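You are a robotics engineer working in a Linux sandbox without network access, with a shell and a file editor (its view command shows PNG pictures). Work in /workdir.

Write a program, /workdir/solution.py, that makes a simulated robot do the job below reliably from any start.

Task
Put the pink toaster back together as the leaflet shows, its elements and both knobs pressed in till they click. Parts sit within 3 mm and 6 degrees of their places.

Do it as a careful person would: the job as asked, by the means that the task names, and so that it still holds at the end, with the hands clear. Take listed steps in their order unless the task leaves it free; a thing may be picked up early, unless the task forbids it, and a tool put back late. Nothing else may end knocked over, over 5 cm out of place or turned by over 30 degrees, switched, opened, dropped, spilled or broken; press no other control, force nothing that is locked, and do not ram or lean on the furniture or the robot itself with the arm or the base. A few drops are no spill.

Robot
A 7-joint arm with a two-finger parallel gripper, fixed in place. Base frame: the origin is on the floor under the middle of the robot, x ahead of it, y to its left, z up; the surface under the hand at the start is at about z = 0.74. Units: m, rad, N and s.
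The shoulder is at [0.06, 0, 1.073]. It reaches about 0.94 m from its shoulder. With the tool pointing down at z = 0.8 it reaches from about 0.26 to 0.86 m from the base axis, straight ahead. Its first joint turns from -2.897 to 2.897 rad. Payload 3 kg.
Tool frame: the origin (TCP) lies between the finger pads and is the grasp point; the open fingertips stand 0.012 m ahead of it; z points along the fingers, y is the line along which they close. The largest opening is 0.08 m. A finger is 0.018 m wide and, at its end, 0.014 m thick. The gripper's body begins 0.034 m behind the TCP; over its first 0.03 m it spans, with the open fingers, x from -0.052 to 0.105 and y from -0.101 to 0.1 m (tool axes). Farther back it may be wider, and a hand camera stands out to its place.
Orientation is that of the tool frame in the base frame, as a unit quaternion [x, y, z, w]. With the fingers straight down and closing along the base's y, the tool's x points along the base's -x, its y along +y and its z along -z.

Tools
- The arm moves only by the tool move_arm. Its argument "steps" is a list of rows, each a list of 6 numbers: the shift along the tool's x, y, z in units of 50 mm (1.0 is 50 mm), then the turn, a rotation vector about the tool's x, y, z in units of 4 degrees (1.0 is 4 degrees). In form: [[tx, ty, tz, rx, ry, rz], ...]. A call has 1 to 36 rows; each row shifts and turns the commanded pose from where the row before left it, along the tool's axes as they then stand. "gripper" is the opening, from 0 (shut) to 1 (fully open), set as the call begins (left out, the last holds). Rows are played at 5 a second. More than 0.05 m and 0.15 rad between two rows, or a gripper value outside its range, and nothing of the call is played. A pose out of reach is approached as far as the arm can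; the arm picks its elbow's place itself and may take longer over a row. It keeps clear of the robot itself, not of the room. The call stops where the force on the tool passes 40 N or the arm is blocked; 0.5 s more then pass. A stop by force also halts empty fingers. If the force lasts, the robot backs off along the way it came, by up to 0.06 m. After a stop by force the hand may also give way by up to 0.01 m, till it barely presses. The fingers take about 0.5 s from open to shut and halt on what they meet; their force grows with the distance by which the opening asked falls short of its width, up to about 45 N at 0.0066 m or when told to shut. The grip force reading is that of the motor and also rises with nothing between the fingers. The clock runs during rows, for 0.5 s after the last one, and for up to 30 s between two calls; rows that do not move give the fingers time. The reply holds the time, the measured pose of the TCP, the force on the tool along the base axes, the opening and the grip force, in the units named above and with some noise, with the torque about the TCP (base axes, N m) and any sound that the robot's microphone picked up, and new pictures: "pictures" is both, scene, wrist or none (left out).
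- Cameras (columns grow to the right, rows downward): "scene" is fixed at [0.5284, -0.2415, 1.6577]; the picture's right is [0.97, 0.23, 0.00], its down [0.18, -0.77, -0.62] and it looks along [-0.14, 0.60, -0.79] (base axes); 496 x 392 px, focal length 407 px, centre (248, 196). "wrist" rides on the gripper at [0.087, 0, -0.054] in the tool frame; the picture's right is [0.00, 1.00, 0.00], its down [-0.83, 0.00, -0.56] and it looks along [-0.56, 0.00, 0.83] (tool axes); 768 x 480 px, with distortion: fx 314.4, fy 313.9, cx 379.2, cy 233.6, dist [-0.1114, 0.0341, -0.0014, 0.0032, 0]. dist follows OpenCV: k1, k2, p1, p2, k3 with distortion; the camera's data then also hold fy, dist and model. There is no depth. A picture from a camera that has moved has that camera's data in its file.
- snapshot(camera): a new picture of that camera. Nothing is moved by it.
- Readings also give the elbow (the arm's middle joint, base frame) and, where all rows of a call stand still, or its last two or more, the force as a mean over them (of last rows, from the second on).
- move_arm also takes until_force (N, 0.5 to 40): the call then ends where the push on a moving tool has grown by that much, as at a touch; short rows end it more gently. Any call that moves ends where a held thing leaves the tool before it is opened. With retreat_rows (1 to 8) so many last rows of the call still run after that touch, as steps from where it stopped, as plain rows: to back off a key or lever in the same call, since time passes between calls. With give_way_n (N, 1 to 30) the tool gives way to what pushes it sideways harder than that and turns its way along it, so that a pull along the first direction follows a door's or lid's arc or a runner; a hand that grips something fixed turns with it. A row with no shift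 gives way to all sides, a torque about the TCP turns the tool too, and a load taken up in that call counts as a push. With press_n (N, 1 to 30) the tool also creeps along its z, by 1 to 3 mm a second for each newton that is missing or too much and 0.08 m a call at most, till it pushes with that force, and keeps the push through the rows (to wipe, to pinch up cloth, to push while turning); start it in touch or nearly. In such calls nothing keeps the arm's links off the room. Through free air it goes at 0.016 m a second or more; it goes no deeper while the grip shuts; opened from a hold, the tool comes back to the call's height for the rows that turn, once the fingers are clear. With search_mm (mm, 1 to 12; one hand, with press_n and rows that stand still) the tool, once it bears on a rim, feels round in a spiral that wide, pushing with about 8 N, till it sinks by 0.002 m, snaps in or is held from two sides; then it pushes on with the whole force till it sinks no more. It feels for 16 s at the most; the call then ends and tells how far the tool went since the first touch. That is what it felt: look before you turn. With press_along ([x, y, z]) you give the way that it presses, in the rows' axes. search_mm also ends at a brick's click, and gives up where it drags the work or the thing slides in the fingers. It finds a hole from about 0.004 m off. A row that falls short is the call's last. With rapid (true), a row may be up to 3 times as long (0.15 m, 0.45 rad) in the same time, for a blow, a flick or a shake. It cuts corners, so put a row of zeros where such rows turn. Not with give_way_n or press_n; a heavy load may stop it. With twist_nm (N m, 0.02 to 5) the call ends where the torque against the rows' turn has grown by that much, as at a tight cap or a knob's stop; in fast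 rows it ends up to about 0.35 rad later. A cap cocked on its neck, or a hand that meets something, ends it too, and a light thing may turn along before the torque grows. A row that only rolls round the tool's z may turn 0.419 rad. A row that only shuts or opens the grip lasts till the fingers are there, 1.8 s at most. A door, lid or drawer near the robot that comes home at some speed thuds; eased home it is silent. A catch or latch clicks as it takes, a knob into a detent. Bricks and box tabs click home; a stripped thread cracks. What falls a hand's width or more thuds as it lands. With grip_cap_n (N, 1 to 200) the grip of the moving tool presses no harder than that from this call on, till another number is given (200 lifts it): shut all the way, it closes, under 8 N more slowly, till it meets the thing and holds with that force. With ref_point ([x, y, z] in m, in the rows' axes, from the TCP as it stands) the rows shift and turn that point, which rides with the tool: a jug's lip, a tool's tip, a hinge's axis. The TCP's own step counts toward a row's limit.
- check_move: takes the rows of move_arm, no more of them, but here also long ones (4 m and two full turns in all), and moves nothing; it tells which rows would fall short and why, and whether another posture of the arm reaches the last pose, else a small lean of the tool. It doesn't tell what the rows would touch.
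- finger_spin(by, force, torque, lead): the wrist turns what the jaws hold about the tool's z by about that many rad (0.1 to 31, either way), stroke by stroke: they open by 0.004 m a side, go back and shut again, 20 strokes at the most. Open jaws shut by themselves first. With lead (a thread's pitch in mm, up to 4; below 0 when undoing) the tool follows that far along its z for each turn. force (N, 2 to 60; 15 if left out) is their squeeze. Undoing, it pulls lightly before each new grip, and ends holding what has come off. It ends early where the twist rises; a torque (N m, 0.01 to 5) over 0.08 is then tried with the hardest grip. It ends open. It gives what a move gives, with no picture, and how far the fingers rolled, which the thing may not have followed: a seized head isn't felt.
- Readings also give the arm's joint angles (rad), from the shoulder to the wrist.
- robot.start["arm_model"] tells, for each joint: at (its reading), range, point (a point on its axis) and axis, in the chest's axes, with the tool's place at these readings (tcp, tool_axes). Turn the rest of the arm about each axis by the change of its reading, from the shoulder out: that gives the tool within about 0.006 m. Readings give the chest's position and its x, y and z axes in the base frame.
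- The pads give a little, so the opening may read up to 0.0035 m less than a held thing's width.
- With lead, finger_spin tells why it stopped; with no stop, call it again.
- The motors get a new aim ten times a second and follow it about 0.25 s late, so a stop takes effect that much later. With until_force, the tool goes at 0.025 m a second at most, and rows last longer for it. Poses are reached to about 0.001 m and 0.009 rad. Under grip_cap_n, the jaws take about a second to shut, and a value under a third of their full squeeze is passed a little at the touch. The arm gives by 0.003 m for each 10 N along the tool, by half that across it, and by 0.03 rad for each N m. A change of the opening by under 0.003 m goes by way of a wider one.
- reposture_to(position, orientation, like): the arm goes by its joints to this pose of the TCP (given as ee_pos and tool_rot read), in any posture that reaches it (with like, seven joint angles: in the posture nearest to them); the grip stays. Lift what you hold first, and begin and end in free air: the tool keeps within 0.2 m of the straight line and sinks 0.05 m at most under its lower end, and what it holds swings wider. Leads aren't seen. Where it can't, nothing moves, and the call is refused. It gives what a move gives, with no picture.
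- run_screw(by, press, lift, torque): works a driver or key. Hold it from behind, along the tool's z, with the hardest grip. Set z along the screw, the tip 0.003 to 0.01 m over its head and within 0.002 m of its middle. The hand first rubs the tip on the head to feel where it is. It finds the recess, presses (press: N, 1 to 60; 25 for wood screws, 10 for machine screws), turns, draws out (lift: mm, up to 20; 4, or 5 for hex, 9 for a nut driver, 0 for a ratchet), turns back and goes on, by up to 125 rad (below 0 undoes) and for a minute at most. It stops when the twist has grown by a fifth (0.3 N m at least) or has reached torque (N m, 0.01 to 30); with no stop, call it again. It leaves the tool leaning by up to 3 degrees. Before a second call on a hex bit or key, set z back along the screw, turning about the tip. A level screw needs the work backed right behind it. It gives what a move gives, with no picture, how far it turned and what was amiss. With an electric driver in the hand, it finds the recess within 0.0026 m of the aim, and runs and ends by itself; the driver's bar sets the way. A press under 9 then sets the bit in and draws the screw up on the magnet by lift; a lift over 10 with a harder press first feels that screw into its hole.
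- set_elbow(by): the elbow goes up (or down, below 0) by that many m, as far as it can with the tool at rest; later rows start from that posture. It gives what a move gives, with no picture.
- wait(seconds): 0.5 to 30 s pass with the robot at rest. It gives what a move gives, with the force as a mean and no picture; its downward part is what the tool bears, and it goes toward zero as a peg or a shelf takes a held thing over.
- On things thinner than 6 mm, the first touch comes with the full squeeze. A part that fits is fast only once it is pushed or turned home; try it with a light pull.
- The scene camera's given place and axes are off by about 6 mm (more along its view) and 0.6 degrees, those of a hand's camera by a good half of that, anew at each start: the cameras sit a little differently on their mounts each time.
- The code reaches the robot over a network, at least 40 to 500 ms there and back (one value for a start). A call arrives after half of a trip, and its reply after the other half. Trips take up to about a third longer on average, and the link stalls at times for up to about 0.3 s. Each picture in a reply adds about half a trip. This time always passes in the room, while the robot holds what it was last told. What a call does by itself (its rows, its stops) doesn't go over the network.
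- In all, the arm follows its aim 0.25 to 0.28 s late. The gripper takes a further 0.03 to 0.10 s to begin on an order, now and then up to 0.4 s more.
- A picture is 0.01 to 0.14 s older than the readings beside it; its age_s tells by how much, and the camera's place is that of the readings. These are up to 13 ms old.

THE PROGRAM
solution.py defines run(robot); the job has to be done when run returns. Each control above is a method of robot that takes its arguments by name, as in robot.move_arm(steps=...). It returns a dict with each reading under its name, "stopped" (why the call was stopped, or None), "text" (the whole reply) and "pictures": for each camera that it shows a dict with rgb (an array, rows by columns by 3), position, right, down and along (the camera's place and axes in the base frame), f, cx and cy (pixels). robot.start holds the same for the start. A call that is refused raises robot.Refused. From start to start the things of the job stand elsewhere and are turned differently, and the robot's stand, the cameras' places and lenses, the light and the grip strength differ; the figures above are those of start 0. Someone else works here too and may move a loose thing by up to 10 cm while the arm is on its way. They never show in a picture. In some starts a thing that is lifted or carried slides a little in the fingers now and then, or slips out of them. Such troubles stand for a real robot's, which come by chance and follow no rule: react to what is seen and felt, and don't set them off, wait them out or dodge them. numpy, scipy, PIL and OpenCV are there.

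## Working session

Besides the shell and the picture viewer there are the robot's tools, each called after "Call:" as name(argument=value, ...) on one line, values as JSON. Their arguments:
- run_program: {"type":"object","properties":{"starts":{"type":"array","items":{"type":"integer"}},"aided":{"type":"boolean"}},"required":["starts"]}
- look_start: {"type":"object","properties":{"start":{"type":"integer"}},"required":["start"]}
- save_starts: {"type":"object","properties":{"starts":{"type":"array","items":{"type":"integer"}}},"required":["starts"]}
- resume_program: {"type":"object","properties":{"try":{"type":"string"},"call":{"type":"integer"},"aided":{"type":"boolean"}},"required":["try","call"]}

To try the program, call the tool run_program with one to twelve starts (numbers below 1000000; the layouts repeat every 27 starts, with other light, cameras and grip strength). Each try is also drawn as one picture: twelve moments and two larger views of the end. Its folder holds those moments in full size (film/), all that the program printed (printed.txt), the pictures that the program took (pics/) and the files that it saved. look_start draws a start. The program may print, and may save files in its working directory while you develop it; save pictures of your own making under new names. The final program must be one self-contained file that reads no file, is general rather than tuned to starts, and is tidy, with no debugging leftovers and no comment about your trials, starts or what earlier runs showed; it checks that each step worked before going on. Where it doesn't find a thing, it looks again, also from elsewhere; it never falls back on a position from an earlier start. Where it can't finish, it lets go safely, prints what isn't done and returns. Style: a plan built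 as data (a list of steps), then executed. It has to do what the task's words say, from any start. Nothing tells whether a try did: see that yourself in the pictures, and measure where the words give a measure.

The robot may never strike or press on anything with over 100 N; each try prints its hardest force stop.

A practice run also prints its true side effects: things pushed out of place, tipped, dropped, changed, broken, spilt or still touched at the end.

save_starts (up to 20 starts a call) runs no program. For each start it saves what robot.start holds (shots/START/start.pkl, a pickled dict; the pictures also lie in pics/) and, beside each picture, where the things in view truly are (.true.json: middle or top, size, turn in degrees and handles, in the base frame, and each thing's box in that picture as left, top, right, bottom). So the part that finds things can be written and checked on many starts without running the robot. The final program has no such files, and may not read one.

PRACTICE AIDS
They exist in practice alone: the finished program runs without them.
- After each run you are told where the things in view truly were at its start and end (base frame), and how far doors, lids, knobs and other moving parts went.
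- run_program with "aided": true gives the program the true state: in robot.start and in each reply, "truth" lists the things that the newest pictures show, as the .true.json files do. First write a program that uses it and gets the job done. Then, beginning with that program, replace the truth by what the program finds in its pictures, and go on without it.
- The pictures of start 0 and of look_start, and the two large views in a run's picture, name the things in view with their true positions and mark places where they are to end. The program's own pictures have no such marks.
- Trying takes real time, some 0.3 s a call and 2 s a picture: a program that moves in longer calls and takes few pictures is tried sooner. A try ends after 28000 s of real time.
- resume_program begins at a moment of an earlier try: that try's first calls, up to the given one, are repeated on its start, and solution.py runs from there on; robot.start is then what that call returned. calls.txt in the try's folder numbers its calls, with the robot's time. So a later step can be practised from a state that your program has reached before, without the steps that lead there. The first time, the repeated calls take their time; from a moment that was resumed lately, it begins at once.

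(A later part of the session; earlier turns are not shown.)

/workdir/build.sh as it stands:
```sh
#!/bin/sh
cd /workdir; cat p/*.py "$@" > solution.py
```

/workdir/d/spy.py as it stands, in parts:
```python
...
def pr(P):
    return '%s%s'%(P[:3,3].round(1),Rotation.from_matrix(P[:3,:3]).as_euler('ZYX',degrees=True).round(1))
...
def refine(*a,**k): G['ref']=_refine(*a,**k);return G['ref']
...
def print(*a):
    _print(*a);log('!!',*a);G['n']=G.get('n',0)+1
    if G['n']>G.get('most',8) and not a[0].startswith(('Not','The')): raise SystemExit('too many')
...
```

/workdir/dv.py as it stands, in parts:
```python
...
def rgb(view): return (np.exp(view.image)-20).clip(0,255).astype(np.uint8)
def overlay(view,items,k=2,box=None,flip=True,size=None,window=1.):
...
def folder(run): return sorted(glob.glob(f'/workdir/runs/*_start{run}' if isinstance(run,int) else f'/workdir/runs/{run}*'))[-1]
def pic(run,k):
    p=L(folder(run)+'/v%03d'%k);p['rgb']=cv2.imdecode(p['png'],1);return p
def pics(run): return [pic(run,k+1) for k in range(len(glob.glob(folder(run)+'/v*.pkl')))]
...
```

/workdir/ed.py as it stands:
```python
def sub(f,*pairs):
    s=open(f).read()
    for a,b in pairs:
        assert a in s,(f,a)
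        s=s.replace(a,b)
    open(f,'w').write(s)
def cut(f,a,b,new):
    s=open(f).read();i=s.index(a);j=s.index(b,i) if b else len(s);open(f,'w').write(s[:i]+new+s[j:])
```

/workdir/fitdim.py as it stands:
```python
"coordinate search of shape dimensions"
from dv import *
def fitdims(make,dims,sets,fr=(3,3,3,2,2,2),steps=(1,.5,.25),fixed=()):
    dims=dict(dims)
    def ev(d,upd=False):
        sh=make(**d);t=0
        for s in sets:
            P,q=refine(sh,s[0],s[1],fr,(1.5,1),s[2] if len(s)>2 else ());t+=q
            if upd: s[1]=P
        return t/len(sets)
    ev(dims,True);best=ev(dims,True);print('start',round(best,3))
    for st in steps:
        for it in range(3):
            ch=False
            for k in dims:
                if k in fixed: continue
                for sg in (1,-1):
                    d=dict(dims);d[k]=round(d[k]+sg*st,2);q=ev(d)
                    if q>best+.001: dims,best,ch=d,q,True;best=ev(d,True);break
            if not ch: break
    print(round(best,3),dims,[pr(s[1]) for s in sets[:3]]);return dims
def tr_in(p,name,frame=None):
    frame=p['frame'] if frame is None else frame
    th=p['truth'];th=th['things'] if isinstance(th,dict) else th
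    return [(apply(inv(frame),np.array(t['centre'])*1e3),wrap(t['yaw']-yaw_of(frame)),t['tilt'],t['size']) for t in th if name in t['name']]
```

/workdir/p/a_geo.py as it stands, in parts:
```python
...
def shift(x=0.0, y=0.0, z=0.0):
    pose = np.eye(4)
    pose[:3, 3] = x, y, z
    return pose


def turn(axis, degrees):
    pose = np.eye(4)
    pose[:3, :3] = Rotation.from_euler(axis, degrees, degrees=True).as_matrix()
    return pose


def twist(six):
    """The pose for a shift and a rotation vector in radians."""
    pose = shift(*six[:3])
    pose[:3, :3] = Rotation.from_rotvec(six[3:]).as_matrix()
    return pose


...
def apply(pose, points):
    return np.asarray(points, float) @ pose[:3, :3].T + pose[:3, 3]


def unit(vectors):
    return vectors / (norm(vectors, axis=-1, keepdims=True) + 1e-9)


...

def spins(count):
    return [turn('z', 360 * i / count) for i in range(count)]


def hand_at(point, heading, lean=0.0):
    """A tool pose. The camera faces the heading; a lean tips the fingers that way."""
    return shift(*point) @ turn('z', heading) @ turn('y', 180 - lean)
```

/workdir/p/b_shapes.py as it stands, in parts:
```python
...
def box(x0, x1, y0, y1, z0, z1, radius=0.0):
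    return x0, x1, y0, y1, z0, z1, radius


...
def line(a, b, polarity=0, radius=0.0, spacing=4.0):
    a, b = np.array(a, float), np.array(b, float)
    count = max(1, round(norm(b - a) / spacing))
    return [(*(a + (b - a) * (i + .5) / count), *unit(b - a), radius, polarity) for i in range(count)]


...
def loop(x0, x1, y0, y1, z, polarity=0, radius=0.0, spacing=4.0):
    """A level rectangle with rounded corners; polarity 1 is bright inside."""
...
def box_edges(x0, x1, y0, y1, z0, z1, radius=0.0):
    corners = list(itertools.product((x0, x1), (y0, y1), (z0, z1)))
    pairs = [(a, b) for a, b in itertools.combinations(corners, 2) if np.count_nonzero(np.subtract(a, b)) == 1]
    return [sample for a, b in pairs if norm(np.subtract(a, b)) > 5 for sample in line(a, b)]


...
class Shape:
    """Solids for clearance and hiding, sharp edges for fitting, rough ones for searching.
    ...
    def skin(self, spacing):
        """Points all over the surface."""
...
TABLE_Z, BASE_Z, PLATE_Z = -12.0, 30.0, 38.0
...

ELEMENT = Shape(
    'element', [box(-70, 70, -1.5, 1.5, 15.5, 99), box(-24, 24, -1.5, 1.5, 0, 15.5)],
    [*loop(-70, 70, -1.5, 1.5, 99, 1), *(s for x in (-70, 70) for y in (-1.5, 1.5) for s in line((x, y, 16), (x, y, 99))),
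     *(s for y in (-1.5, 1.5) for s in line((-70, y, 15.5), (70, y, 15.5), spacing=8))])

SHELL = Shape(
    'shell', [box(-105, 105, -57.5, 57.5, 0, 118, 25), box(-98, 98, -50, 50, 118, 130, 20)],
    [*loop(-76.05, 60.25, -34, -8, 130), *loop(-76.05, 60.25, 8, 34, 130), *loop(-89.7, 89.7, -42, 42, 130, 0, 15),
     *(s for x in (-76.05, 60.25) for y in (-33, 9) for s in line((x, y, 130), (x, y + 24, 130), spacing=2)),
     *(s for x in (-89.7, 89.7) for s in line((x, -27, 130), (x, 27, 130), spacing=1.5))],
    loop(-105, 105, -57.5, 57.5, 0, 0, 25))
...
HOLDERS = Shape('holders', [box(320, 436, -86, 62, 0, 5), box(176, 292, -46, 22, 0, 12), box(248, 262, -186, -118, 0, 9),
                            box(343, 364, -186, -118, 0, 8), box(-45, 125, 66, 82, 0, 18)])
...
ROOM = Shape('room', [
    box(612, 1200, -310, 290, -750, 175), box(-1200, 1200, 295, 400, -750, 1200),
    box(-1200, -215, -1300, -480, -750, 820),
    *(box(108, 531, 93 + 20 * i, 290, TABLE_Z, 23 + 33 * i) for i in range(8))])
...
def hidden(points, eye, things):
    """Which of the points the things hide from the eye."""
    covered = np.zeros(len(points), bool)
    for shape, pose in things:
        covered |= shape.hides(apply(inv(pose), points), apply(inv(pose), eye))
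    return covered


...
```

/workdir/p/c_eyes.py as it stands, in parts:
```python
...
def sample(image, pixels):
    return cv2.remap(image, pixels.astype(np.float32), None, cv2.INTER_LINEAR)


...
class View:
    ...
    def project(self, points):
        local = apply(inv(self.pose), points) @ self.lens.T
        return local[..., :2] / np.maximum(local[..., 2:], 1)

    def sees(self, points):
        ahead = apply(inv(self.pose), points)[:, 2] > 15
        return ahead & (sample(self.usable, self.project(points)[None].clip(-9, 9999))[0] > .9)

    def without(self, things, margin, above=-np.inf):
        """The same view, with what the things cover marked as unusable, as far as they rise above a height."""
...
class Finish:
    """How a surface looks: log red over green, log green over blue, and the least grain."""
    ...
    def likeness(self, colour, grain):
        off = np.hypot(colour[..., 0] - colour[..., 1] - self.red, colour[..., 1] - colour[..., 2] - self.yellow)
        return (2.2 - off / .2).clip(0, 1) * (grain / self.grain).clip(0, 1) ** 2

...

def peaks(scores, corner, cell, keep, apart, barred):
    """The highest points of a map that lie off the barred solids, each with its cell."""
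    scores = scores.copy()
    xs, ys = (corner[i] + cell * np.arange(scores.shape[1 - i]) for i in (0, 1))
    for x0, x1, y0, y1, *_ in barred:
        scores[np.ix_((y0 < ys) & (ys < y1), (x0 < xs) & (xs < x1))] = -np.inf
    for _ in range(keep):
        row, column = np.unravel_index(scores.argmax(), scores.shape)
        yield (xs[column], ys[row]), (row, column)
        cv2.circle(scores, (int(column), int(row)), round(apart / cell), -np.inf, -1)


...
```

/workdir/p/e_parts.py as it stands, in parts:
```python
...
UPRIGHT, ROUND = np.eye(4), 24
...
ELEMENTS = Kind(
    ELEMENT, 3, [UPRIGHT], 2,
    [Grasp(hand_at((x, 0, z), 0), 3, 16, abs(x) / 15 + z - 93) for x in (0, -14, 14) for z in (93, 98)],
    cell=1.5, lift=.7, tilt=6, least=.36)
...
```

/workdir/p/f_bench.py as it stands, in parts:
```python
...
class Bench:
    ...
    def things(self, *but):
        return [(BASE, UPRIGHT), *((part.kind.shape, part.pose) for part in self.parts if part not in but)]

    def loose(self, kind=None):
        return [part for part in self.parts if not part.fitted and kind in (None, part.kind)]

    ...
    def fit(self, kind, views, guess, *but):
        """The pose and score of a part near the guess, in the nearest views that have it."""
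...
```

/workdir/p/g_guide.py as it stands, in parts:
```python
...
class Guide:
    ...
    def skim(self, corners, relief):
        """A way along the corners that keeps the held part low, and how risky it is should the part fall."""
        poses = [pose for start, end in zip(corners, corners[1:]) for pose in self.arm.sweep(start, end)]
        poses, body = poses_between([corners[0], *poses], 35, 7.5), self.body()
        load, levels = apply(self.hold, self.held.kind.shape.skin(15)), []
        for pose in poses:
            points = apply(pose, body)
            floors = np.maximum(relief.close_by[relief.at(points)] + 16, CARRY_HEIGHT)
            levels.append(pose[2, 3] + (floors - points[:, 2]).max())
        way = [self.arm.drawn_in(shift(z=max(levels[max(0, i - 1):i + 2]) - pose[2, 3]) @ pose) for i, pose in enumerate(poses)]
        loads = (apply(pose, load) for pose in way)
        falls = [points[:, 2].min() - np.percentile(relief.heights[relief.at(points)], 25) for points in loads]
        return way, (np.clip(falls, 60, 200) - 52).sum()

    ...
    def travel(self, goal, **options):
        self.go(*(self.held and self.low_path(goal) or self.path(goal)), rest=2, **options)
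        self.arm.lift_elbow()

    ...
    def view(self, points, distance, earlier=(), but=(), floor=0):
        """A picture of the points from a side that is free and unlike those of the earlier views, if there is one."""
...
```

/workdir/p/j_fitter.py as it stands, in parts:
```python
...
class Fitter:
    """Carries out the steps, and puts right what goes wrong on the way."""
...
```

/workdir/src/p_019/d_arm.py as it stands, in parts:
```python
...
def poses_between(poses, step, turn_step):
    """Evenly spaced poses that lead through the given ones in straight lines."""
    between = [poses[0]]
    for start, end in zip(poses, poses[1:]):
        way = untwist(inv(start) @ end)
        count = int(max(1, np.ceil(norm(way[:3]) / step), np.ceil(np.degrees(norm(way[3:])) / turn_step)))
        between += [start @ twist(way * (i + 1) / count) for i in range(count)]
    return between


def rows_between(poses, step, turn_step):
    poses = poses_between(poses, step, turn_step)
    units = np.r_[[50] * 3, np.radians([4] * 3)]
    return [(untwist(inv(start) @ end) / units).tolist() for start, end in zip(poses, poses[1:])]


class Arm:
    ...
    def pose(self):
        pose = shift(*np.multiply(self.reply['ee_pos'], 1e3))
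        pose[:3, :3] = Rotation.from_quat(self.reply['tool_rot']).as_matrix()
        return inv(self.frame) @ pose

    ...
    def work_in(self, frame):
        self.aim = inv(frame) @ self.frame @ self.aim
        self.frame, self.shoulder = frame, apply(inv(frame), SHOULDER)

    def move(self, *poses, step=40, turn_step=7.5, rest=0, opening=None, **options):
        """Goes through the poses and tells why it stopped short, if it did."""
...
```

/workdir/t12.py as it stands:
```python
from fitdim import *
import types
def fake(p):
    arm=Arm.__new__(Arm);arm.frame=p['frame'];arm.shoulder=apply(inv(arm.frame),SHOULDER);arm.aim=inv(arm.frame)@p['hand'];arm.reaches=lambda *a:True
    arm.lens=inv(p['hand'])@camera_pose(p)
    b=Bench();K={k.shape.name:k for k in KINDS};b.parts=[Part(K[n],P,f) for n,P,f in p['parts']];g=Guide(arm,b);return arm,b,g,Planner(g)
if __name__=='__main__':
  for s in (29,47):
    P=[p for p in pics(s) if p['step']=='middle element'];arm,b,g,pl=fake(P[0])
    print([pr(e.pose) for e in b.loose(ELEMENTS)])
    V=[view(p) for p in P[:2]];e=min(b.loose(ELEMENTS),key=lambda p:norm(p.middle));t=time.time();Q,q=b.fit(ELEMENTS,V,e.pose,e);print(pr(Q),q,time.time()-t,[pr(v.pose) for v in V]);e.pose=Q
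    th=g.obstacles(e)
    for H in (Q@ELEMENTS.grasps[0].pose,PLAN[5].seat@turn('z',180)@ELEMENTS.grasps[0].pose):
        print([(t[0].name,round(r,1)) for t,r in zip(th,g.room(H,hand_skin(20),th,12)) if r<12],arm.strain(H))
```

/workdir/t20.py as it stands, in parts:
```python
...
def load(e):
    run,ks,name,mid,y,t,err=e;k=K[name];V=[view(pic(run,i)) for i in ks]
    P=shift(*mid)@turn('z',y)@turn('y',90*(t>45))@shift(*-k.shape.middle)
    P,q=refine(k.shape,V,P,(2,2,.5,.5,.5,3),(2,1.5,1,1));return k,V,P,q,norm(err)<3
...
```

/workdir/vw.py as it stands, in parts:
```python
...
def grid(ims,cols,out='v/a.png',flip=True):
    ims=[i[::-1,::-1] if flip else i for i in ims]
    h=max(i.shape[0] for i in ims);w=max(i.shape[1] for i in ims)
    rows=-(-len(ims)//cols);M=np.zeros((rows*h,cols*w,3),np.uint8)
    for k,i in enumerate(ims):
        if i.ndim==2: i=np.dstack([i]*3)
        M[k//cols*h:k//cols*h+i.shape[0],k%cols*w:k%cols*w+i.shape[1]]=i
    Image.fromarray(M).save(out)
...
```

```bash
cd /workdir && python -c "
import pickle;M=pickle.load(open('shots/0/start.pkl','rb'))['arm_model'];print(M['range'])"; cat > d/x3.py <<'E'


def run(robot):
    f=Fitter(robot);a=f.arm;a.work_in(shift(313.3,431.8,751)@turn('z',-45))
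    f.guide.travel(hand_at((23,-150,260),90))
    out=open('log.txt','w')
    for y in (-185,-195,-200,-205,-212,-222):
      for lean in (0,-6,-12):
        for z in (26,62):
            r=robot.check_move(steps=rows_between([a.aim,hand_at((23,y,150),90,lean),hand_at((23,y,z),90,lean)],1000,90));print(y,lean,z,str(r.get('would fall short'))[:150],file=out)
    for y in (-199,-208):
      s=a.move(hand_at((23,y,150),90),hand_at((23,y,40),90),rest=2);print(y,s,a.pose[:3,3],np.round(a.reply['joint angles'],2),a.reply['text'][:150],file=out);a.move(hand_at((23,y,150),90))
E
./build.sh d/x3.py
```

```text
[[-2.86234, 2.86234], [-1.72788, 1.72788], [-2.86234, 2.86234], [0.10472, 3.03687], [-2.86234, 2.86234], [-0.57596, 3.12414], [-3.64774, 2.07694]]
```

Call:
run_program(starts=[449], aided=true)

```text
start 449: the program ran to its end; ended at 16 s after 41 calls; force stops 0; side effects: none; picture: runs/023_start449/film.png
truly, at the start (base frame, m): copper spring middle [0.155, 0.445, 0.767], turned -59.0 degrees; copper spring middle [0.194, 0.57, 0.767], turned 112.0 degrees; bread carriage middle [0.429, 0.101, 0.773], turned -45.0 degrees; wire guard middle [0.548, 0.18, 0.79], turned 45.0 degrees; wire guard middle [0.598, 0.131, 0.79], turned 45.0 degrees; pink toaster shell middle [0.098, 0.656, 0.817], turned -45.0 degrees; crumb tray middle [-0.016, 0.574, 0.762], turned 45.0 degrees; heating element middle [0.44, 0.288, 0.801], turned 45.0 degrees; heating element middle [0.47, 0.258, 0.801], turned 45.0 degrees; heating element middle [0.501, 0.228, 0.801], turned 45.0 degrees; red lever knob middle [0.141, 0.34, 0.762], turned -58.0 degrees; cream dial middle [0.029, 0.455, 0.761], turned -116.0 degrees; toaster base middle [0.309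, 0.426, 0.81], turned -45.0 degrees; toaster parts board middle [0.274, 0.38, 0.754], turned -45.0 degrees
truly, at the end (base frame, m): copper spring middle [0.155, 0.445, 0.767], turned -59.0 degrees; copper spring middle [0.194, 0.57, 0.767], turned 112.0 degrees; bread carriage middle [0.429, 0.101, 0.773], turned -45.0 degrees; wire guard middle [0.548, 0.18, 0.79], turned 45.0 degrees; wire guard middle [0.598, 0.131, 0.79], turned 45.0 degrees; pink toaster shell middle [0.098, 0.656, 0.817], turned -45.0 degrees; crumb tray middle [-0.016, 0.574, 0.762], turned 45.0 degrees; heating element middle [0.44, 0.288, 0.801], turned 45.0 degrees; heating element middle [0.47, 0.258, 0.801], turned 45.0 degrees; heating element middle [0.501, 0.228, 0.801], turned 45.0 degrees; red lever knob middle [0.141, 0.34, 0.762], turned -58.0 degrees; cream dial middle [0.029, 0.455, 0.761], turned -116.0 degrees; toaster parts board middle [0.274, 0.38, 0.754], turned -45.0 degrees; toaster base middle [0.309, 0.426, 0.81], turned -45.0 degrees
```

```bash
cd /workdir && cut -c1-210 runs/023_start449/log.txt | awk '$3==26 || NR>36 || $4!="None"' | head -50
```

```text
-185 0 26 None
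-185 -6 26 None
-185 -12 26 None
-195 0 26 None
-195 -6 26 None
-195 -12 26 None
-200 0 26 None
-200 -6 26 None
-200 -12 26 None
-205 0 26 None
-205 -6 26 None
-205 -12 26 None
-212 0 26 None
-212 -6 26 None
-212 -12 26 None
-222 0 26 None
-222 -6 26 None
-222 -12 26 None
-199 None [  22.41528496 -198.62629484   41.2       ] [ 1.23  0.1  -0.06  2.99  0.11  0.05  0.28] time_s: 10.0
ee_pos: [0.1887, 0.2755, 0.7922]
tool_rot: [-0.382, 0.924, 0.001, 0.001]
contact_force: [0.2, 0.2, 0.0]
mean force: [0.21, 0.06, -0.26]
t
-208 None [  22.06173157 -207.32370824   39.8       ] [ 1.74  0.13 -0.39  2.97  0.71  0.07 -0.14] time_s: 13.7
ee_pos: [0.1823, 0.2696, 0.7908]
tool_rot: [-0.384, 0.923, -0.002, 0.001]
contact_force: [0.3, -0.6, -1.5]
mean force: [-0.12, -0.11, 0.1
```

```bash
cd /workdir && grep -n 'PIC\|INSPECT\|SURVEY' runs/022_start450/log.txt | awk -F: '$1>0' | grep -A14 'PIC 6[0-9] cover' | head -24 | cut -c1-130; cat vw.py | head -20; cat t26.py
```

```text
import pickle,numpy as np,sys,cv2
from PIL import Image
def L(n): return pickle.load(open(n if n.endswith('.pkl') else n+'.pkl','rb'))
def grid(ims,cols,out='v/a.png',flip=True):
    ims=[i[::-1,::-1] if flip else i for i in ims]
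    h=max(i.shape[0] for i in ims);w=max(i.shape[1] for i in ims)
    rows=-(-len(ims)//cols);M=np.zeros((rows*h,cols*w,3),np.uint8)
    for k,i in enumerate(ims):
        if i.ndim==2: i=np.dstack([i]*3)
        M[k//cols*h:k//cols*h+i.shape[0],k%cols*w:k%cols*w+i.shape[1]]=i
    Image.fromarray(M).save(out)
def zoom(im,box,k): return cv2.resize(np.ascontiguousarray(im[box[1]:box[3],box[0]:box[2]]),None,fx=k,fy=k,interpolation=cv2.INTER_CUBIC)
"fallen search offline: t26.py START FIRST_PIC N kind"
from t12 import *
cv2.setNumThreads(1)
s,k,n=map(int,sys.argv[1:4]);kind={k.shape.name:k for k in KINDS}[sys.argv[4]]
P=[pic(s,i) for i in range(k,k+n)];arm,b,g,pl=fake(P[0]);V=[view(p) for p in P]
t=time.time();F=b.fallen(kind,V,(-270,200,-150,125));print(time.time()-t)
for Q,q in sorted(F,key=lambda f:-f[1])[:6]: print('%.2f'%q,apply(Q,kind.shape.middle).round(),angle(Q[:3,2],(0,0,1)).round())
print(tr_in(P[2],kind.shape.name))
```

```bash
cd /workdir && sed -n '/^DROP/,$p' runs/022_start450/log.txt | grep 'PIC\|INSPECT\|^!!' | awk '/PIC/{printf "%s:%s ",$3,substr($4,1,3);next}{print substr($0,1,110)}' | head -12; python - <<'E'
from t12 import *
n=len(glob.glob(folder(450)+'/v*.pkl'));ims=[]
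for k in range(40,n+1):
    p=pic(450,k)
    if p['step']=='back element' and p['tag']=='cover':
        v=view(p);c=np.array([[224,27,14.]])
        if v.sees(c)[0]:
            u=v.project(c)[0]
            if 150<u[0]<700 and 110<u[1]<420: ims.append(overlay(v,[],1.3,[u[0]-150,u[1]-110,u[0]+150,u[1]+110]));print(k,end=' ')
    if len(ims)==6: break
grid(ims,3,flip=False)
E
```

```text
71:cov 72:cov 73:cov 74:cov 75:cov 76:ins 77:ins INSPECT True element [227 8 48] y88 t6 true+[-2.8 19.5 -35.2] y88 t90
78:ins 79:ins INSPECT False element [227 8 48] y88 t6 true+[-2.8 19.5 -35.2] y88 t90
80:cov 81:cov 82:cov 83:cov 84:cov 85:cov 86:cov 87:ins 88:ins INSPECT True element [291 -12 60] y90 t12 true+[-4.7 0.5 -11.1] y90 t8
!! back element: the element is not where it was
89:ins 90:ins INSPECT False element [277 -12 49] y90 t4 true+[8.7 0.1 0.1] y90 t8
91:cov 92:cov 93:cov 94:cov 95:cov 96:cov 97:cov 98:ins 99:ins INSPECT False element [237 19 50] y90 t5 true+[-12.4 8.2 -37.2] y88 t90
100:ins 101:ins INSPECT False element [274 -19 51] y91 t6 true+[11.8 7.4 -1.5] y90 t8
102:ins 103:ins INSPECT False element [286 -12 44] y90 t6 true+[0.1 -0.1 5.4] y90 t8
104:cov 105:cov 106:cov 107:cov 108:cov 109:cov 110:cov 111:cov 112:cov 113:cov 114:cov 115:cov 116:cov 117:cov 118:cov 119:cov 120:cov 121:cov 122:cov 123:cov 124:cov 125:cov 126:cov 127:cov 128:cov 129:cov 130:cov 131:ins 132:ins INSPECT False element [280 -12 49] y90 t5 true+[5.9 0.5 -0.3] y90 t8
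133:cov 134:cov 135:cov 136:cov 137:cov 138:ins 139:ins INSPECT True element [230 24 49] y88 t5 true+[-5.4 3.3 -36.3] y88 t90
!! back element: the element is not where it was
140:ins 141:ins INSPECT False element [230 24 49] y88 t5 true+[-5.4 3.3 -36.3] y88 t90
71 72 73 74 80 81 
```

View /workdir/v/a.png

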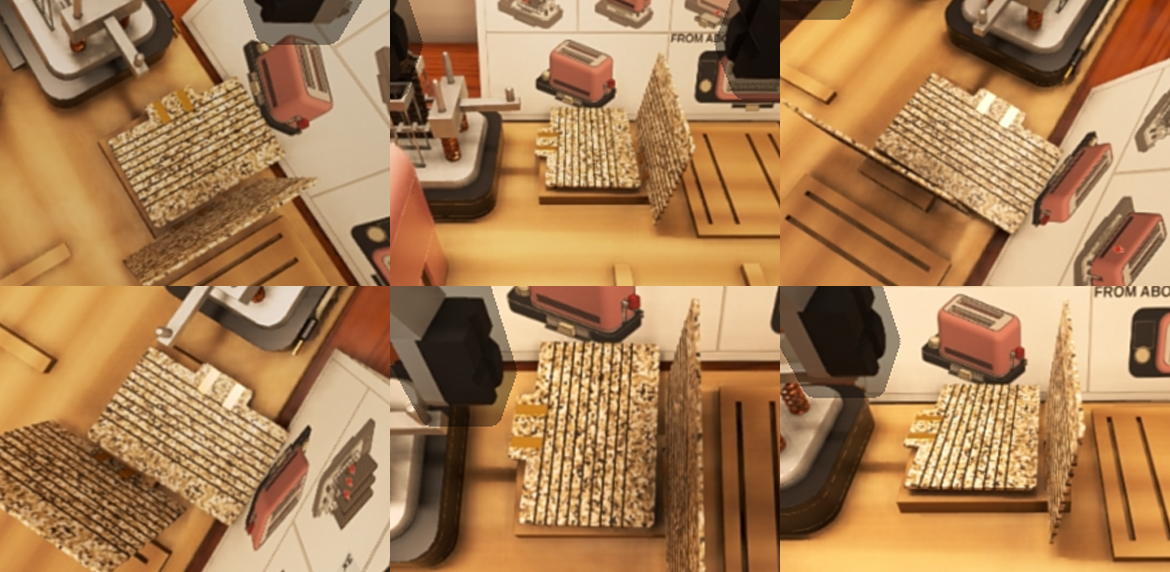

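```bash
cd /workdir && cat fitdim.py | head -20; python - <<'E'
from t12 import *
ims=[]
for k in (80,81,78,71):
    p=pic(450,k);v=view(p);T=[t for t in tr_in(p,'element') if t[2]>60][0];c,y=T[0],T[1]
    P=shift(*c)@turn('z',y)@turn('x',90)@shift(0,0,-49.5)
    x,z=np.meshgrid(np.arange(-80,80,.25),np.arange(110,-10,-.25));s=1.5 if P[2,1]>0 else -1.5
    pts=np.stack([x,0*x+s,z],-1);uv=v.project(apply(P,pts));im=cv2.remap(rgb(v),uv.astype(np.float32),None,cv2.INTER_CUBIC);ims.append(im)
    g=im[:,100:540].mean((1,2));zz=z[:,0];m=[round(zz[i],1) for i in range(8,len(g)-8) if g[i]==g[i-8:i+9].min() and g[i]<np.median(g)-15];print(k,c.round(1),y,norm(v.pose[:3,3]-c).round(),np.array(m))
grid(ims[:2],2,flip=False)
E
```

```text
"coordinate search of shape dimensions"
from dv import *
def fitdims(make,dims,sets,fr=(3,3,3,2,2,2),steps=(1,.5,.25),fixed=()):
    dims=dict(dims)
    def ev(d,upd=False):
        sh=make(**d);t=0
        for s in sets:
            P,q=refine(sh,s[0],s[1],fr,(1.5,1),s[2] if len(s)>2 else ());t+=q
            if upd: s[1]=P
        return t/len(sets)
    ev(dims,True);best=ev(dims,True);print('start',round(best,3))
    for st in steps:
        for it in range(3):
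            ch=False
            for k in dims:
                if k in fixed: continue
                for sg in (1,-1):
                    d=dict(dims);d[k]=round(d[k]+sg*st,2);q=ev(d)
                    if q>best+.001: dims,best,ch=d,q,True;best=ev(d,True);break
            if not ch: break
80 [224.4  27.1  13.1] 88.0421785971908 294.0 [106.2 100.5  93.   78.5  71.5  64.8  57.5  50.5  43.5  36.8  29.8  22.5]
81 [224.4  27.1  13.1] 88.0421785971908 326.0 [106.5 100.5  78.5  71.5  64.5  57.5  50.2  43.2  36.2]
78 [224.4  27.1  13.1] 88.0421785971908 277.0 [106.5  93.   88.2  78.8  71.8  64.8  57.8  50.8  43.8  36.8  29.8  22.8]
71 [224.4  27.1  13.1] 88.0421785971908 380.0 [106.5 100.8  78.8  71.8  64.8  57.5  50.8  43.8  36.8  29.8  22.8]
```

View /workdir/v/a.png

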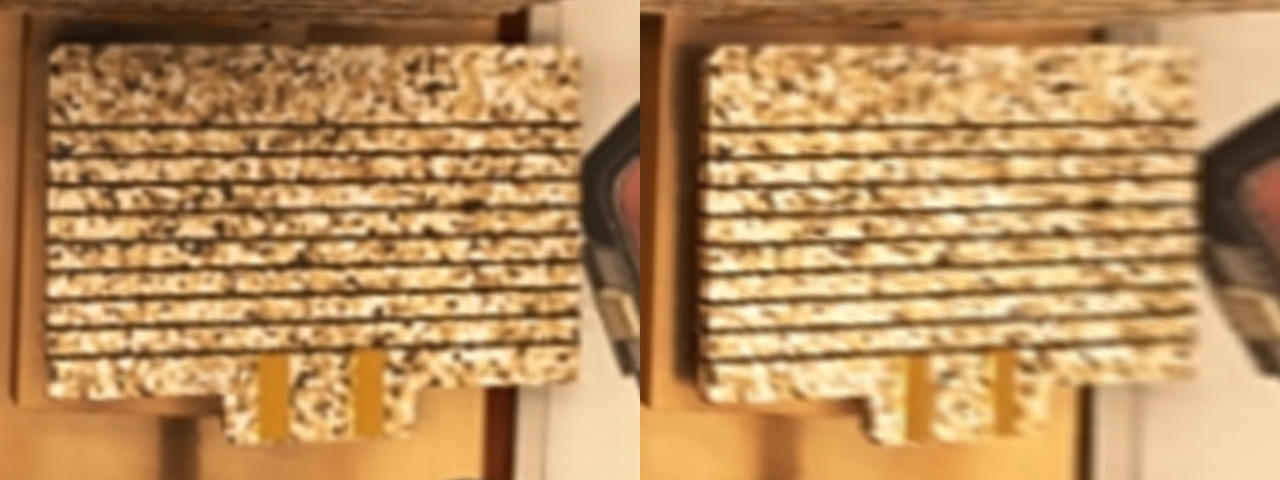

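```bash
cd /workdir && python - <<'E'
from t12 import *
ims=[]
for s in (450,433,435,439,448,449,452,457,406,408,410,418,420,424,428,431):
    out=[]
    for k in range(7,17):
        p=pic(s,k);v=view(p);th=[]
        for x in (190,):
            P=shift(193.5,-12.4)@turn('z',90)@turn('x',-3.5)
            pts=apply(P,[(a,0,b) for a in range(-60,61,10) for b in range(25,92,10)])
            others=[(ELEMENT,shift(d)@P) for d in (43,86)]
            if v.sees(pts).all() and not hidden(pts,v.pose[:3,3],others).any():
                uv=v.project(pts)[None];g=cv2.GaussianBlur(v.grain,(0,0),2);c=sample(cv2.GaussianBlur(v.image,(0,0),2),uv)[0];e=unit(v.pose[:3,3]-pts.mean(0))
                out.append('%.3f r%.2f y%.2f c%.1f'%(np.median(sample(g,uv)),np.median(c[:,0]-c[:,1]),np.median(c[:,1]-c[:,2]),abs(e[0])))
    print(s,'bg %.3f'%np.median(v.grain),out[:3])
for s,k in ((450,71),(450,80),(435,9)):
    v=view(pic(s,k));ims+=[cv2.resize(rgb(v),None,fx=.5,fy=.5,interpolation=cv2.INTER_AREA),cv2.resize((v.grain*2500).clip(0,255).astype(np.uint8),None,fx=.5,fy=.5,interpolation=cv2.INTER_AREA)]
grid(ims[0::2]+ims[1::2],3)
E
```

```text
450 bg 0.006 []
433 bg 0.006 []
435 bg 0.011 []
439 bg 0.010 ['0.067 r0.35 y0.41 c0.0']
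448 bg 0.008 []Traceback (most recent call last):
  File "<stdin>", line 6, in <module>
  File "/workdir/dv.py", line 38, in pic
    p=L(folder(run)+'/v%03d'%k);p['rgb']=cv2.imdecode(p['png'],1);return p
  File "/workdir/vw.py", line 3, in L
    def L(n): return pickle.load(open(n if n.endswith('.pkl') else n+'.pkl','rb'))
                                 ~~~~^^^^^^^^^^^^^^^^^^^^^^^^^^^^^^^^^^^^^^^^^^^^
FileNotFoundError: [Errno 2] No such file or directory: '/workdir/runs/023_start449/v007.pkl'
```

View /workdir/v/a.png

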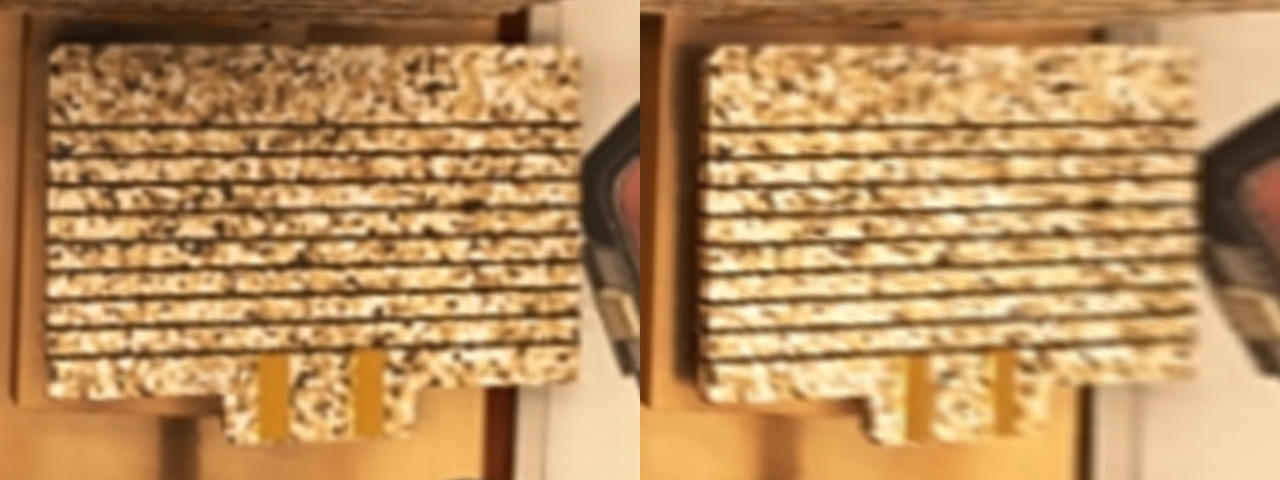

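```bash
cd /workdir && mv runs/023_start449 runs/x023 && python - <<'E'
from t12 import *
ims=[]
for s in (450,433,435,439,448,449,452,457,406,408,410,418,420,424,428,431):
    out=[]
    for k in range(3,17):
        p=pic(s,k);v=view(p);E_=[shift(193.5+d,-12.4)@turn('z',90)@turn('x',-3.5) for d in (0,43,86)]
        for P in E_[::2]:
            pts=apply(P,[(a,0,b) for a in range(-60,61,10) for b in range(25,92,10)]);e=unit(v.pose[:3,3]-pts.mean(0))
            pts=pts[v.sees(pts)&~hidden(pts,v.pose[:3,3],[(ELEMENT,Q) for Q in E_ if Q is not P])]
            if len(pts)>50 and abs(e[0])>.3 and k>6:
                uv=v.project(pts)[None];g=cv2.GaussianBlur(v.grain,(0,0),2);c=sample(cv2.GaussianBlur(v.image,(0,0),2),uv)[0]
                out.append((np.median(sample(g,uv)),np.median(c[:,0]-c[:,1]),np.median(c[:,1]-c[:,2]),abs(e[0])))
    print(s,'bg %.3f'%np.median(v.grain),' '.join('%.3f r%.2f y%.2f c%.1f |'%o for o in out[:3]))
for s,k in ((450,71),(450,80),(435,9)):
    v=view(pic(s,k));ims+=[cv2.resize(rgb(v),None,fx=.5,fy=.5,interpolation=cv2.INTER_AREA),cv2.resize((v.grain*2500).clip(0,255).astype(np.uint8),None,fx=.5,fy=.5,interpolation=cv2.INTER_AREA)]
grid(ims[0::2]+ims[1::2],3)
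E
```

```text
450 bg 0.006 0.152 r0.39 y0.44 c0.7 |
433 bg 0.006 0.156 r0.39 y0.51 c0.7 | 0.137 r0.36 y0.48 c0.8 | 0.097 r0.38 y0.47 c0.4 |
435 bg 0.011 0.191 r0.31 y0.44 c0.6 |
439 bg 0.010 0.117 r0.38 y0.43 c0.7 | 0.103 r0.38 y0.44 c0.6 |
448 bg 0.008 0.137 r0.32 y0.46 c0.6 | 0.079 r0.34 y0.46 c0.3 |
449 bg 0.010 0.169 r0.31 y0.39 c0.6 |
452 bg 0.010 0.140 r0.33 y0.44 c0.6 |
457 bg 0.007 0.107 r0.34 y0.43 c0.7 | 0.083 r0.34 y0.46 c0.4 |
406 bg 0.008 0.148 r0.35 y0.46 c0.7 | 0.141 r0.33 y0.42 c0.8 | 0.102 r0.35 y0.47 c0.4 |
408 bg 0.010 0.129 r0.33 y0.44 c0.6 | 0.102 r0.29 y0.34 c0.9 |
410 bg 0.010 0.129 r0.31 y0.41 c0.6 |
418 bg 0.012 0.120 r0.32 y0.45 c0.6 | 0.083 r0.30 y0.42 c0.4 |
420 bg 0.010 0.125 r0.33 y0.39 c0.6 | 0.084 r0.34 y0.43 c0.5 |
424 bg 0.006 0.102 r0.27 y0.37 c0.6 | 0.058 r0.26 y0.36 c0.3 |
428 bg 0.006 0.120 r0.32 y0.45 c0.6 | 0.077 r0.33 y0.48 c0.4 |
431 bg 0.012 0.159 r0.35 y0.40 c0.7 | 0.159 r0.33 y0.39 c0.8 | 0.087 r0.35 y0.42 c0.4 |
```

View /workdir/v/a.png

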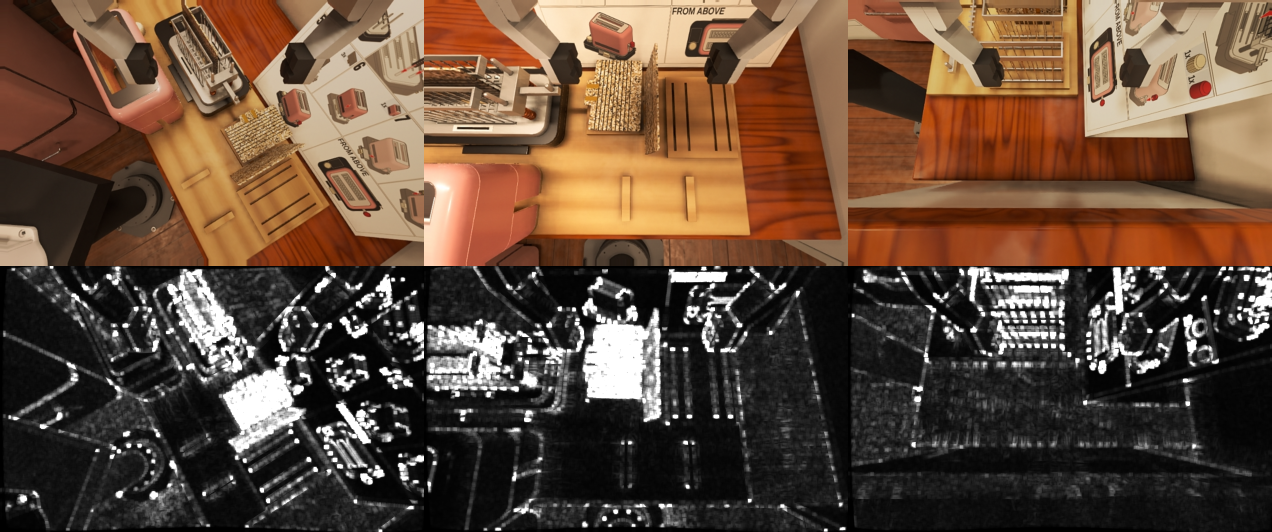

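```bash
cd /workdir && cp -r p src/p_022 && cat > t34.py <<'E'
from t12 import *
def make(z0=22.6,sp=7,hw=.9,X=70,top=99,bot=15.5,tab=24,yl=1.5,lines=1):
    e=[*loop(-X, X, -1.5, 1.5, top, 1), *(s for x in (-X, X) for y in (-1.5, 1.5) for s in line((x, y, 16), (x, y, top))),
     *(s for y in (-1.5, 1.5) for k in (-1,1) for s in line((k*X, y, bot), (k*tab, y, bot), spacing=6)+line((k*tab,y,0),(k*tab,y,bot))+line((0,y,0),(k*tab,y,0)))]
    for i,side,k in itertools.product(range(9*lines),(-1,1),(-1,1)):
        z=z0+sp*i+k*hw;e+=line((k*side*(X-2),side*yl,z),(-k*side*(X-2),side*yl,z),1,spacing=17)
    return Shape('element',[box(-X,X,-1.5,1.5,bot,top),box(-tab,tab,-1.5,1.5,0,bot)],e)
if __name__=='__main__':
    sets=[]
    for s in (433,435,439,448,452,457,418,424):
        P=[p for p in pics(s) if p['step']=='front element' and p['tag']=='inspect'][-2:];arm,b,g,pl=fake(P[0]);V=[view(p) for p in P];e=b.loose(ELEMENTS)[0]
        Q,q=b.fit(ELEMENTS,V,e.pose,e);o=b.things(e)+[(HOLDERS,UPRIGHT)];sets.append([V,Q,o]);Q2,q2=refine(make(),V,Q,(5,5,.7,6,6,4),(2,1.5,1,1),o)
        print(s,'%.2f %.2f'%(q,q2),pr(Q),pr(Q2),min((c-apply(Q2,ELEMENT.middle) for c,*_ in tr_in(P[1],'element')),key=norm).round(1))
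    print(fitdims(make,dict(z0=22.6,sp=7,hw=.9,X=70,top=99,bot=15.5,tab=24,yl=1.5),sets,steps=(.4,.2,.1)))
E
OMP_NUM_THREADS=1 python t34.py | cut -c1-200
```

```text
433 0.47 0.48 [280.1 -11.6   0.3] rv[89.9 -0.3 -7.2] [280.4 -11.6   0.4] rv[89.9 -0.3 -7.4] [ 0.  -0.5  0. ]
435 0.47 0.51 [280.2 -12.3   0.3] rv[89.9 -0.1 -7.2] [280.2 -12.3   0.5] rv[89.9  0.  -7.3] [0.4 0.6 0.5]
439 0.51 0.45 [280.2 -12.5   0.1] rv[89.8 -0.2 -7.6] [280.1 -12.4   0.1] rv[89.9 -0.2 -7.6] [ 0.7 -0.5  0.2]
448 0.51 0.47 [280.1 -12.    0.2] rv[90.   0.1 -6.2] [280.  -12.    0.3] rv[90.   0.1 -6.1] [-0.1 -0.3  0.3]
452 0.45 0.35 [267.7  -9.    0.1] rv[89.8 -0.6  0. ] [267.9  -8.8   0.1] rv[89.8 -0.7 -0.1] [ 5.9 -2.7 -0.4]
457 0.50 0.42 [279.7 -12.    0.2] rv[89.9 -0.2 -7.3] [279.8 -12.    0.3] rv[90.  -0.1 -7.4] [ 0.5 -0.8  0.2]
418 0.48 0.44 [280.1 -12.2   0.1] rv[90.   0.  -7.5] [280.3 -12.1  -0.2] rv[90.   0.1 -7.7] [-0.4  0.   0.3]
424 0.48 0.39 [279.9 -12.    0.4] rv[90.1  0.3 -6.2] [279.9 -12.    0.6] rv[90.2  0.5 -6.2] [-0.  -0.  -0.2]
start 0.44
0.507 {'z0': 23.0, 'sp': 7, 'hw': 1.3, 'X': 69.6, 'top': 99.8, 'bot': 14.7, 'tab': 24.4, 'yl': 1.1} ['[281.1 -11.8  -0.1] rv[89.8 -0.4 -7.7]', '[281.  -12.4   0.2] rv[89.9 -0.  -7.5]', '[280.5 -12.4  
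{'z0': 23.0, 'sp': 7, 'hw': 1.3, 'X': 69.6, 'top': 99.8, 'bot': 14.7, 'tab': 24.4, 'yl': 1.1}
```

```bash
cd /workdir && python - <<'E'
from ed import *
cut('p/b_shapes.py',"ELEMENT = Shape(","SHELL = Shape(",'''ELEMENT = Shape(
    'element', [box(-70, 70, -1.5, 1.5, 15, 99), box(-24, 24, -1.5, 1.5, 0, 15)],
    [*loop(-69.7, 69.7, -1.5, 1.5, 99.3, 1),
     *(s for k, y in itertools.product((-1, 1), (-1.5, 1.5))
       for a, b in pairs([(69.7, 99), (69.7, 15), (24, 15), (24, 0), (0, 0)])
       for s in line((k * a[0], y, a[1]), (k * b[0], y, b[1]))),
     *(s for z, face, k in itertools.product(np.linspace(22.8, 78.8, 9), (-1, 1), (-1, 1))
       for s in line((68 * k * face, 1.3 * face, z + 1.3 * k), (-68 * k * face, 1.3 * face, z + 1.3 * k), 1, spacing=17))])

''')
sub('p/b_shapes.py',("""    pairs = [(a, b) for a, b in itertools.combinations(corners, 2) if np.count_nonzero(np.subtract(a, b)) == 1]
    return [sample for a, b in pairs if""","""    edges = [(a, b) for a, b in itertools.combinations(corners, 2) if np.count_nonzero(np.subtract(a, b)) == 1]
    return [sample for a, b in edges if"""))
sub('p/a_geo.py',("def spins(count):","""def pairs(items):
    return zip(items, items[1:])


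def spins(count):"""))
sub('p/d_arm.py',("zip(poses, poses[1:])","pairs(poses)"))
sub('p/g_guide.py',("zip(corners, corners[1:])","pairs(corners)"))
sub('p/c_eyes.py',("""def peaks(scores""",'''def outlines(shape, views, gains, area, chains=48):
    """Poses of a flat shape, at any tilt, in which it covers the most of a map of gains for each view."""
    random, points = np.random.default_rng(0), shape.skin(12)
    points = points[points[:, 1] > 0] * (1, 0, 1) - shape.middle
    points[:, 0::2] *= .9

    def rate(middles, turns):
        axes, total = turns.as_matrix(), 0
        spread = middles[:, None] + points @ axes.transpose(0, 2, 1)
        for view, gain in zip(views, gains):
            rays = middles - view.pose[:3, 3]
            sizes = abs((rays * axes[:, :, 1]).sum(1)) / norm(rays, axis=1) ** 2
            total = total + sizes * sample(gain, view.project(spread).clip(-9, 9999)).mean(1)
        return total - (TABLE_Z - 3 - spread[..., 2].min(1)).clip(0) / 5e3

    middles = random.uniform((*area[0::2], TABLE_Z), (*area[1::2], 130), (30000, 3))
    turns = Rotation.from_quat(random.normal(size=(len(middles), 4)))
    chosen = np.argsort(-rate(middles, turns))[:chains]
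    for stride in np.geomspace(16, .8, 30):
        steps = random.normal(size=(chains, 40, 6)) * stride * (np.arange(40) > 0)[:, None]
        chosen, steps = np.repeat(chosen, 40), steps.reshape(-1, 6)
        middles, turns = middles[chosen] + steps[:, :3], Rotation.from_rotvec(steps[:, 3:] / 45) * turns[chosen]
        scores = rate(middles, turns)
        chosen = 40 * np.arange(chains) + scores.reshape(chains, 40).argmax(1)
    return [twist((*middles[i], *turns[i].as_rotvec())) @ shift(*-shape.middle) for i in chosen[np.argsort(-scores[chosen])]]


def peaks(scores'''))
E
cat > t35.py <<'E'
"fallen element offline: t35.py START FIRST N"
from t12 import *
cv2.setNumThreads(1)
s,k,n=map(int,sys.argv[1:4]);P=[pic(s,i) for i in range(k,k+n)];arm,b,g,pl=fake(P[0]);V=[view(p) for p in P]
MICA=Finish(.33,.44,.075)
def gain(v):
    like=MICA.likeness(cv2.GaussianBlur(v.image,(0,0),2),cv2.erode(v.grain,np.ones((5,5))))
    bare=v.without(b.things()+[(ROOM,UPRIGHT)],3).usable
    return (2*like-1)*(.3*v.usable+.7*bare)
G=[gain(v) for v in V];t=time.time();O=outlines(ELEMENT,V,G,(-30,270,-130,170));print(time.time()-t)
for Q in O[:48:5]:
    R,q=refine(ELEMENT,V,Q,(8,8,8,8,8,8),(4,3,2,1.5,1));print(apply(Q,ELEMENT.middle).round(),Q[:3,1].round(2),Q[:3,2].round(2),'%.2f'%q,apply(R,ELEMENT.middle).round(),R[:3,1].round(2))
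print([t for t in tr_in(P[0],'element')])
grid([cv2.resize(((g_+1)*127).astype(np.uint8),None,fx=.5,fy=.5,interpolation=cv2.INTER_AREA) for g_ in G[:3]],3)
E
OMP_NUM_THREADS=1 python t35.py 450 71 5 | cut -c1-200
```

```text
12.708361625671387
[233.  21.  13.] [ 0.04 -0.1  -0.99] [-1.    0.02 -0.05] 0.39 [234.  22.  13.] [ 0.03 -0.09 -1.  ]
[233.  21.  13.] [-0.03  0.08  1.  ] [-1.    0.03 -0.03] 0.39 [234.  22.  13.] [-0.03  0.09  1.  ]
[232.  22.  17.] [-0.11  0.06  0.99] [-0.99  0.03 -0.11] 0.39 [234.  22.  14.] [-0.08  0.08  0.99]
[228.  22.  13.] [-0.03  0.05  1.  ] [ 1.   -0.09  0.04] 0.29 [227.  24.  12.] [-0.01  0.05  1.  ]
[221.  24.  12.] [-0.03  0.05  1.  ] [ 1.   -0.04  0.03] 0.47 [224.  27.  13.] [0.01 0.08 1.  ]
[222.  24.  12.] [-0.04  0.06  1.  ] [ 1.   -0.04  0.05] 0.49 [224.  27.  12.] [0.01 0.09 1.  ]
[222.  23.  14.] [ 0.02 -0.03 -1.  ] [ 1.   -0.05  0.02] 0.45 [224.  24.  12.] [-0.01 -0.07 -1.  ]
[228.  23.   9.] [ 0.01 -0.02  1.  ] [ 1.   -0.05 -0.01] 0.34 [230.  26.   7.] [ 0.   -0.01  1.  ]
[230.  19.   3.] [-0.14  0.16  0.98] [0.99 0.08 0.13] 0.24 [229.  21.   3.] [-0.16  0.14  0.98]
[235.  25.  23.] [ 0.12  0.15 -0.98] [ 0.62 -0.78 -0.04] 0.12 [235.  25.  23.] [ 0.16  0.15 -0.98]
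[(array([12.29, -1.38, 80.09]), np.float64(-179.9578214028092), 0, [0.14, 0.003, 0.099]), (array([224.41,  27.06,  13.09]), np.float64(88.0421785971908), 90, [0.14, 0.003, 0.099]), (array([285.95, -11
```

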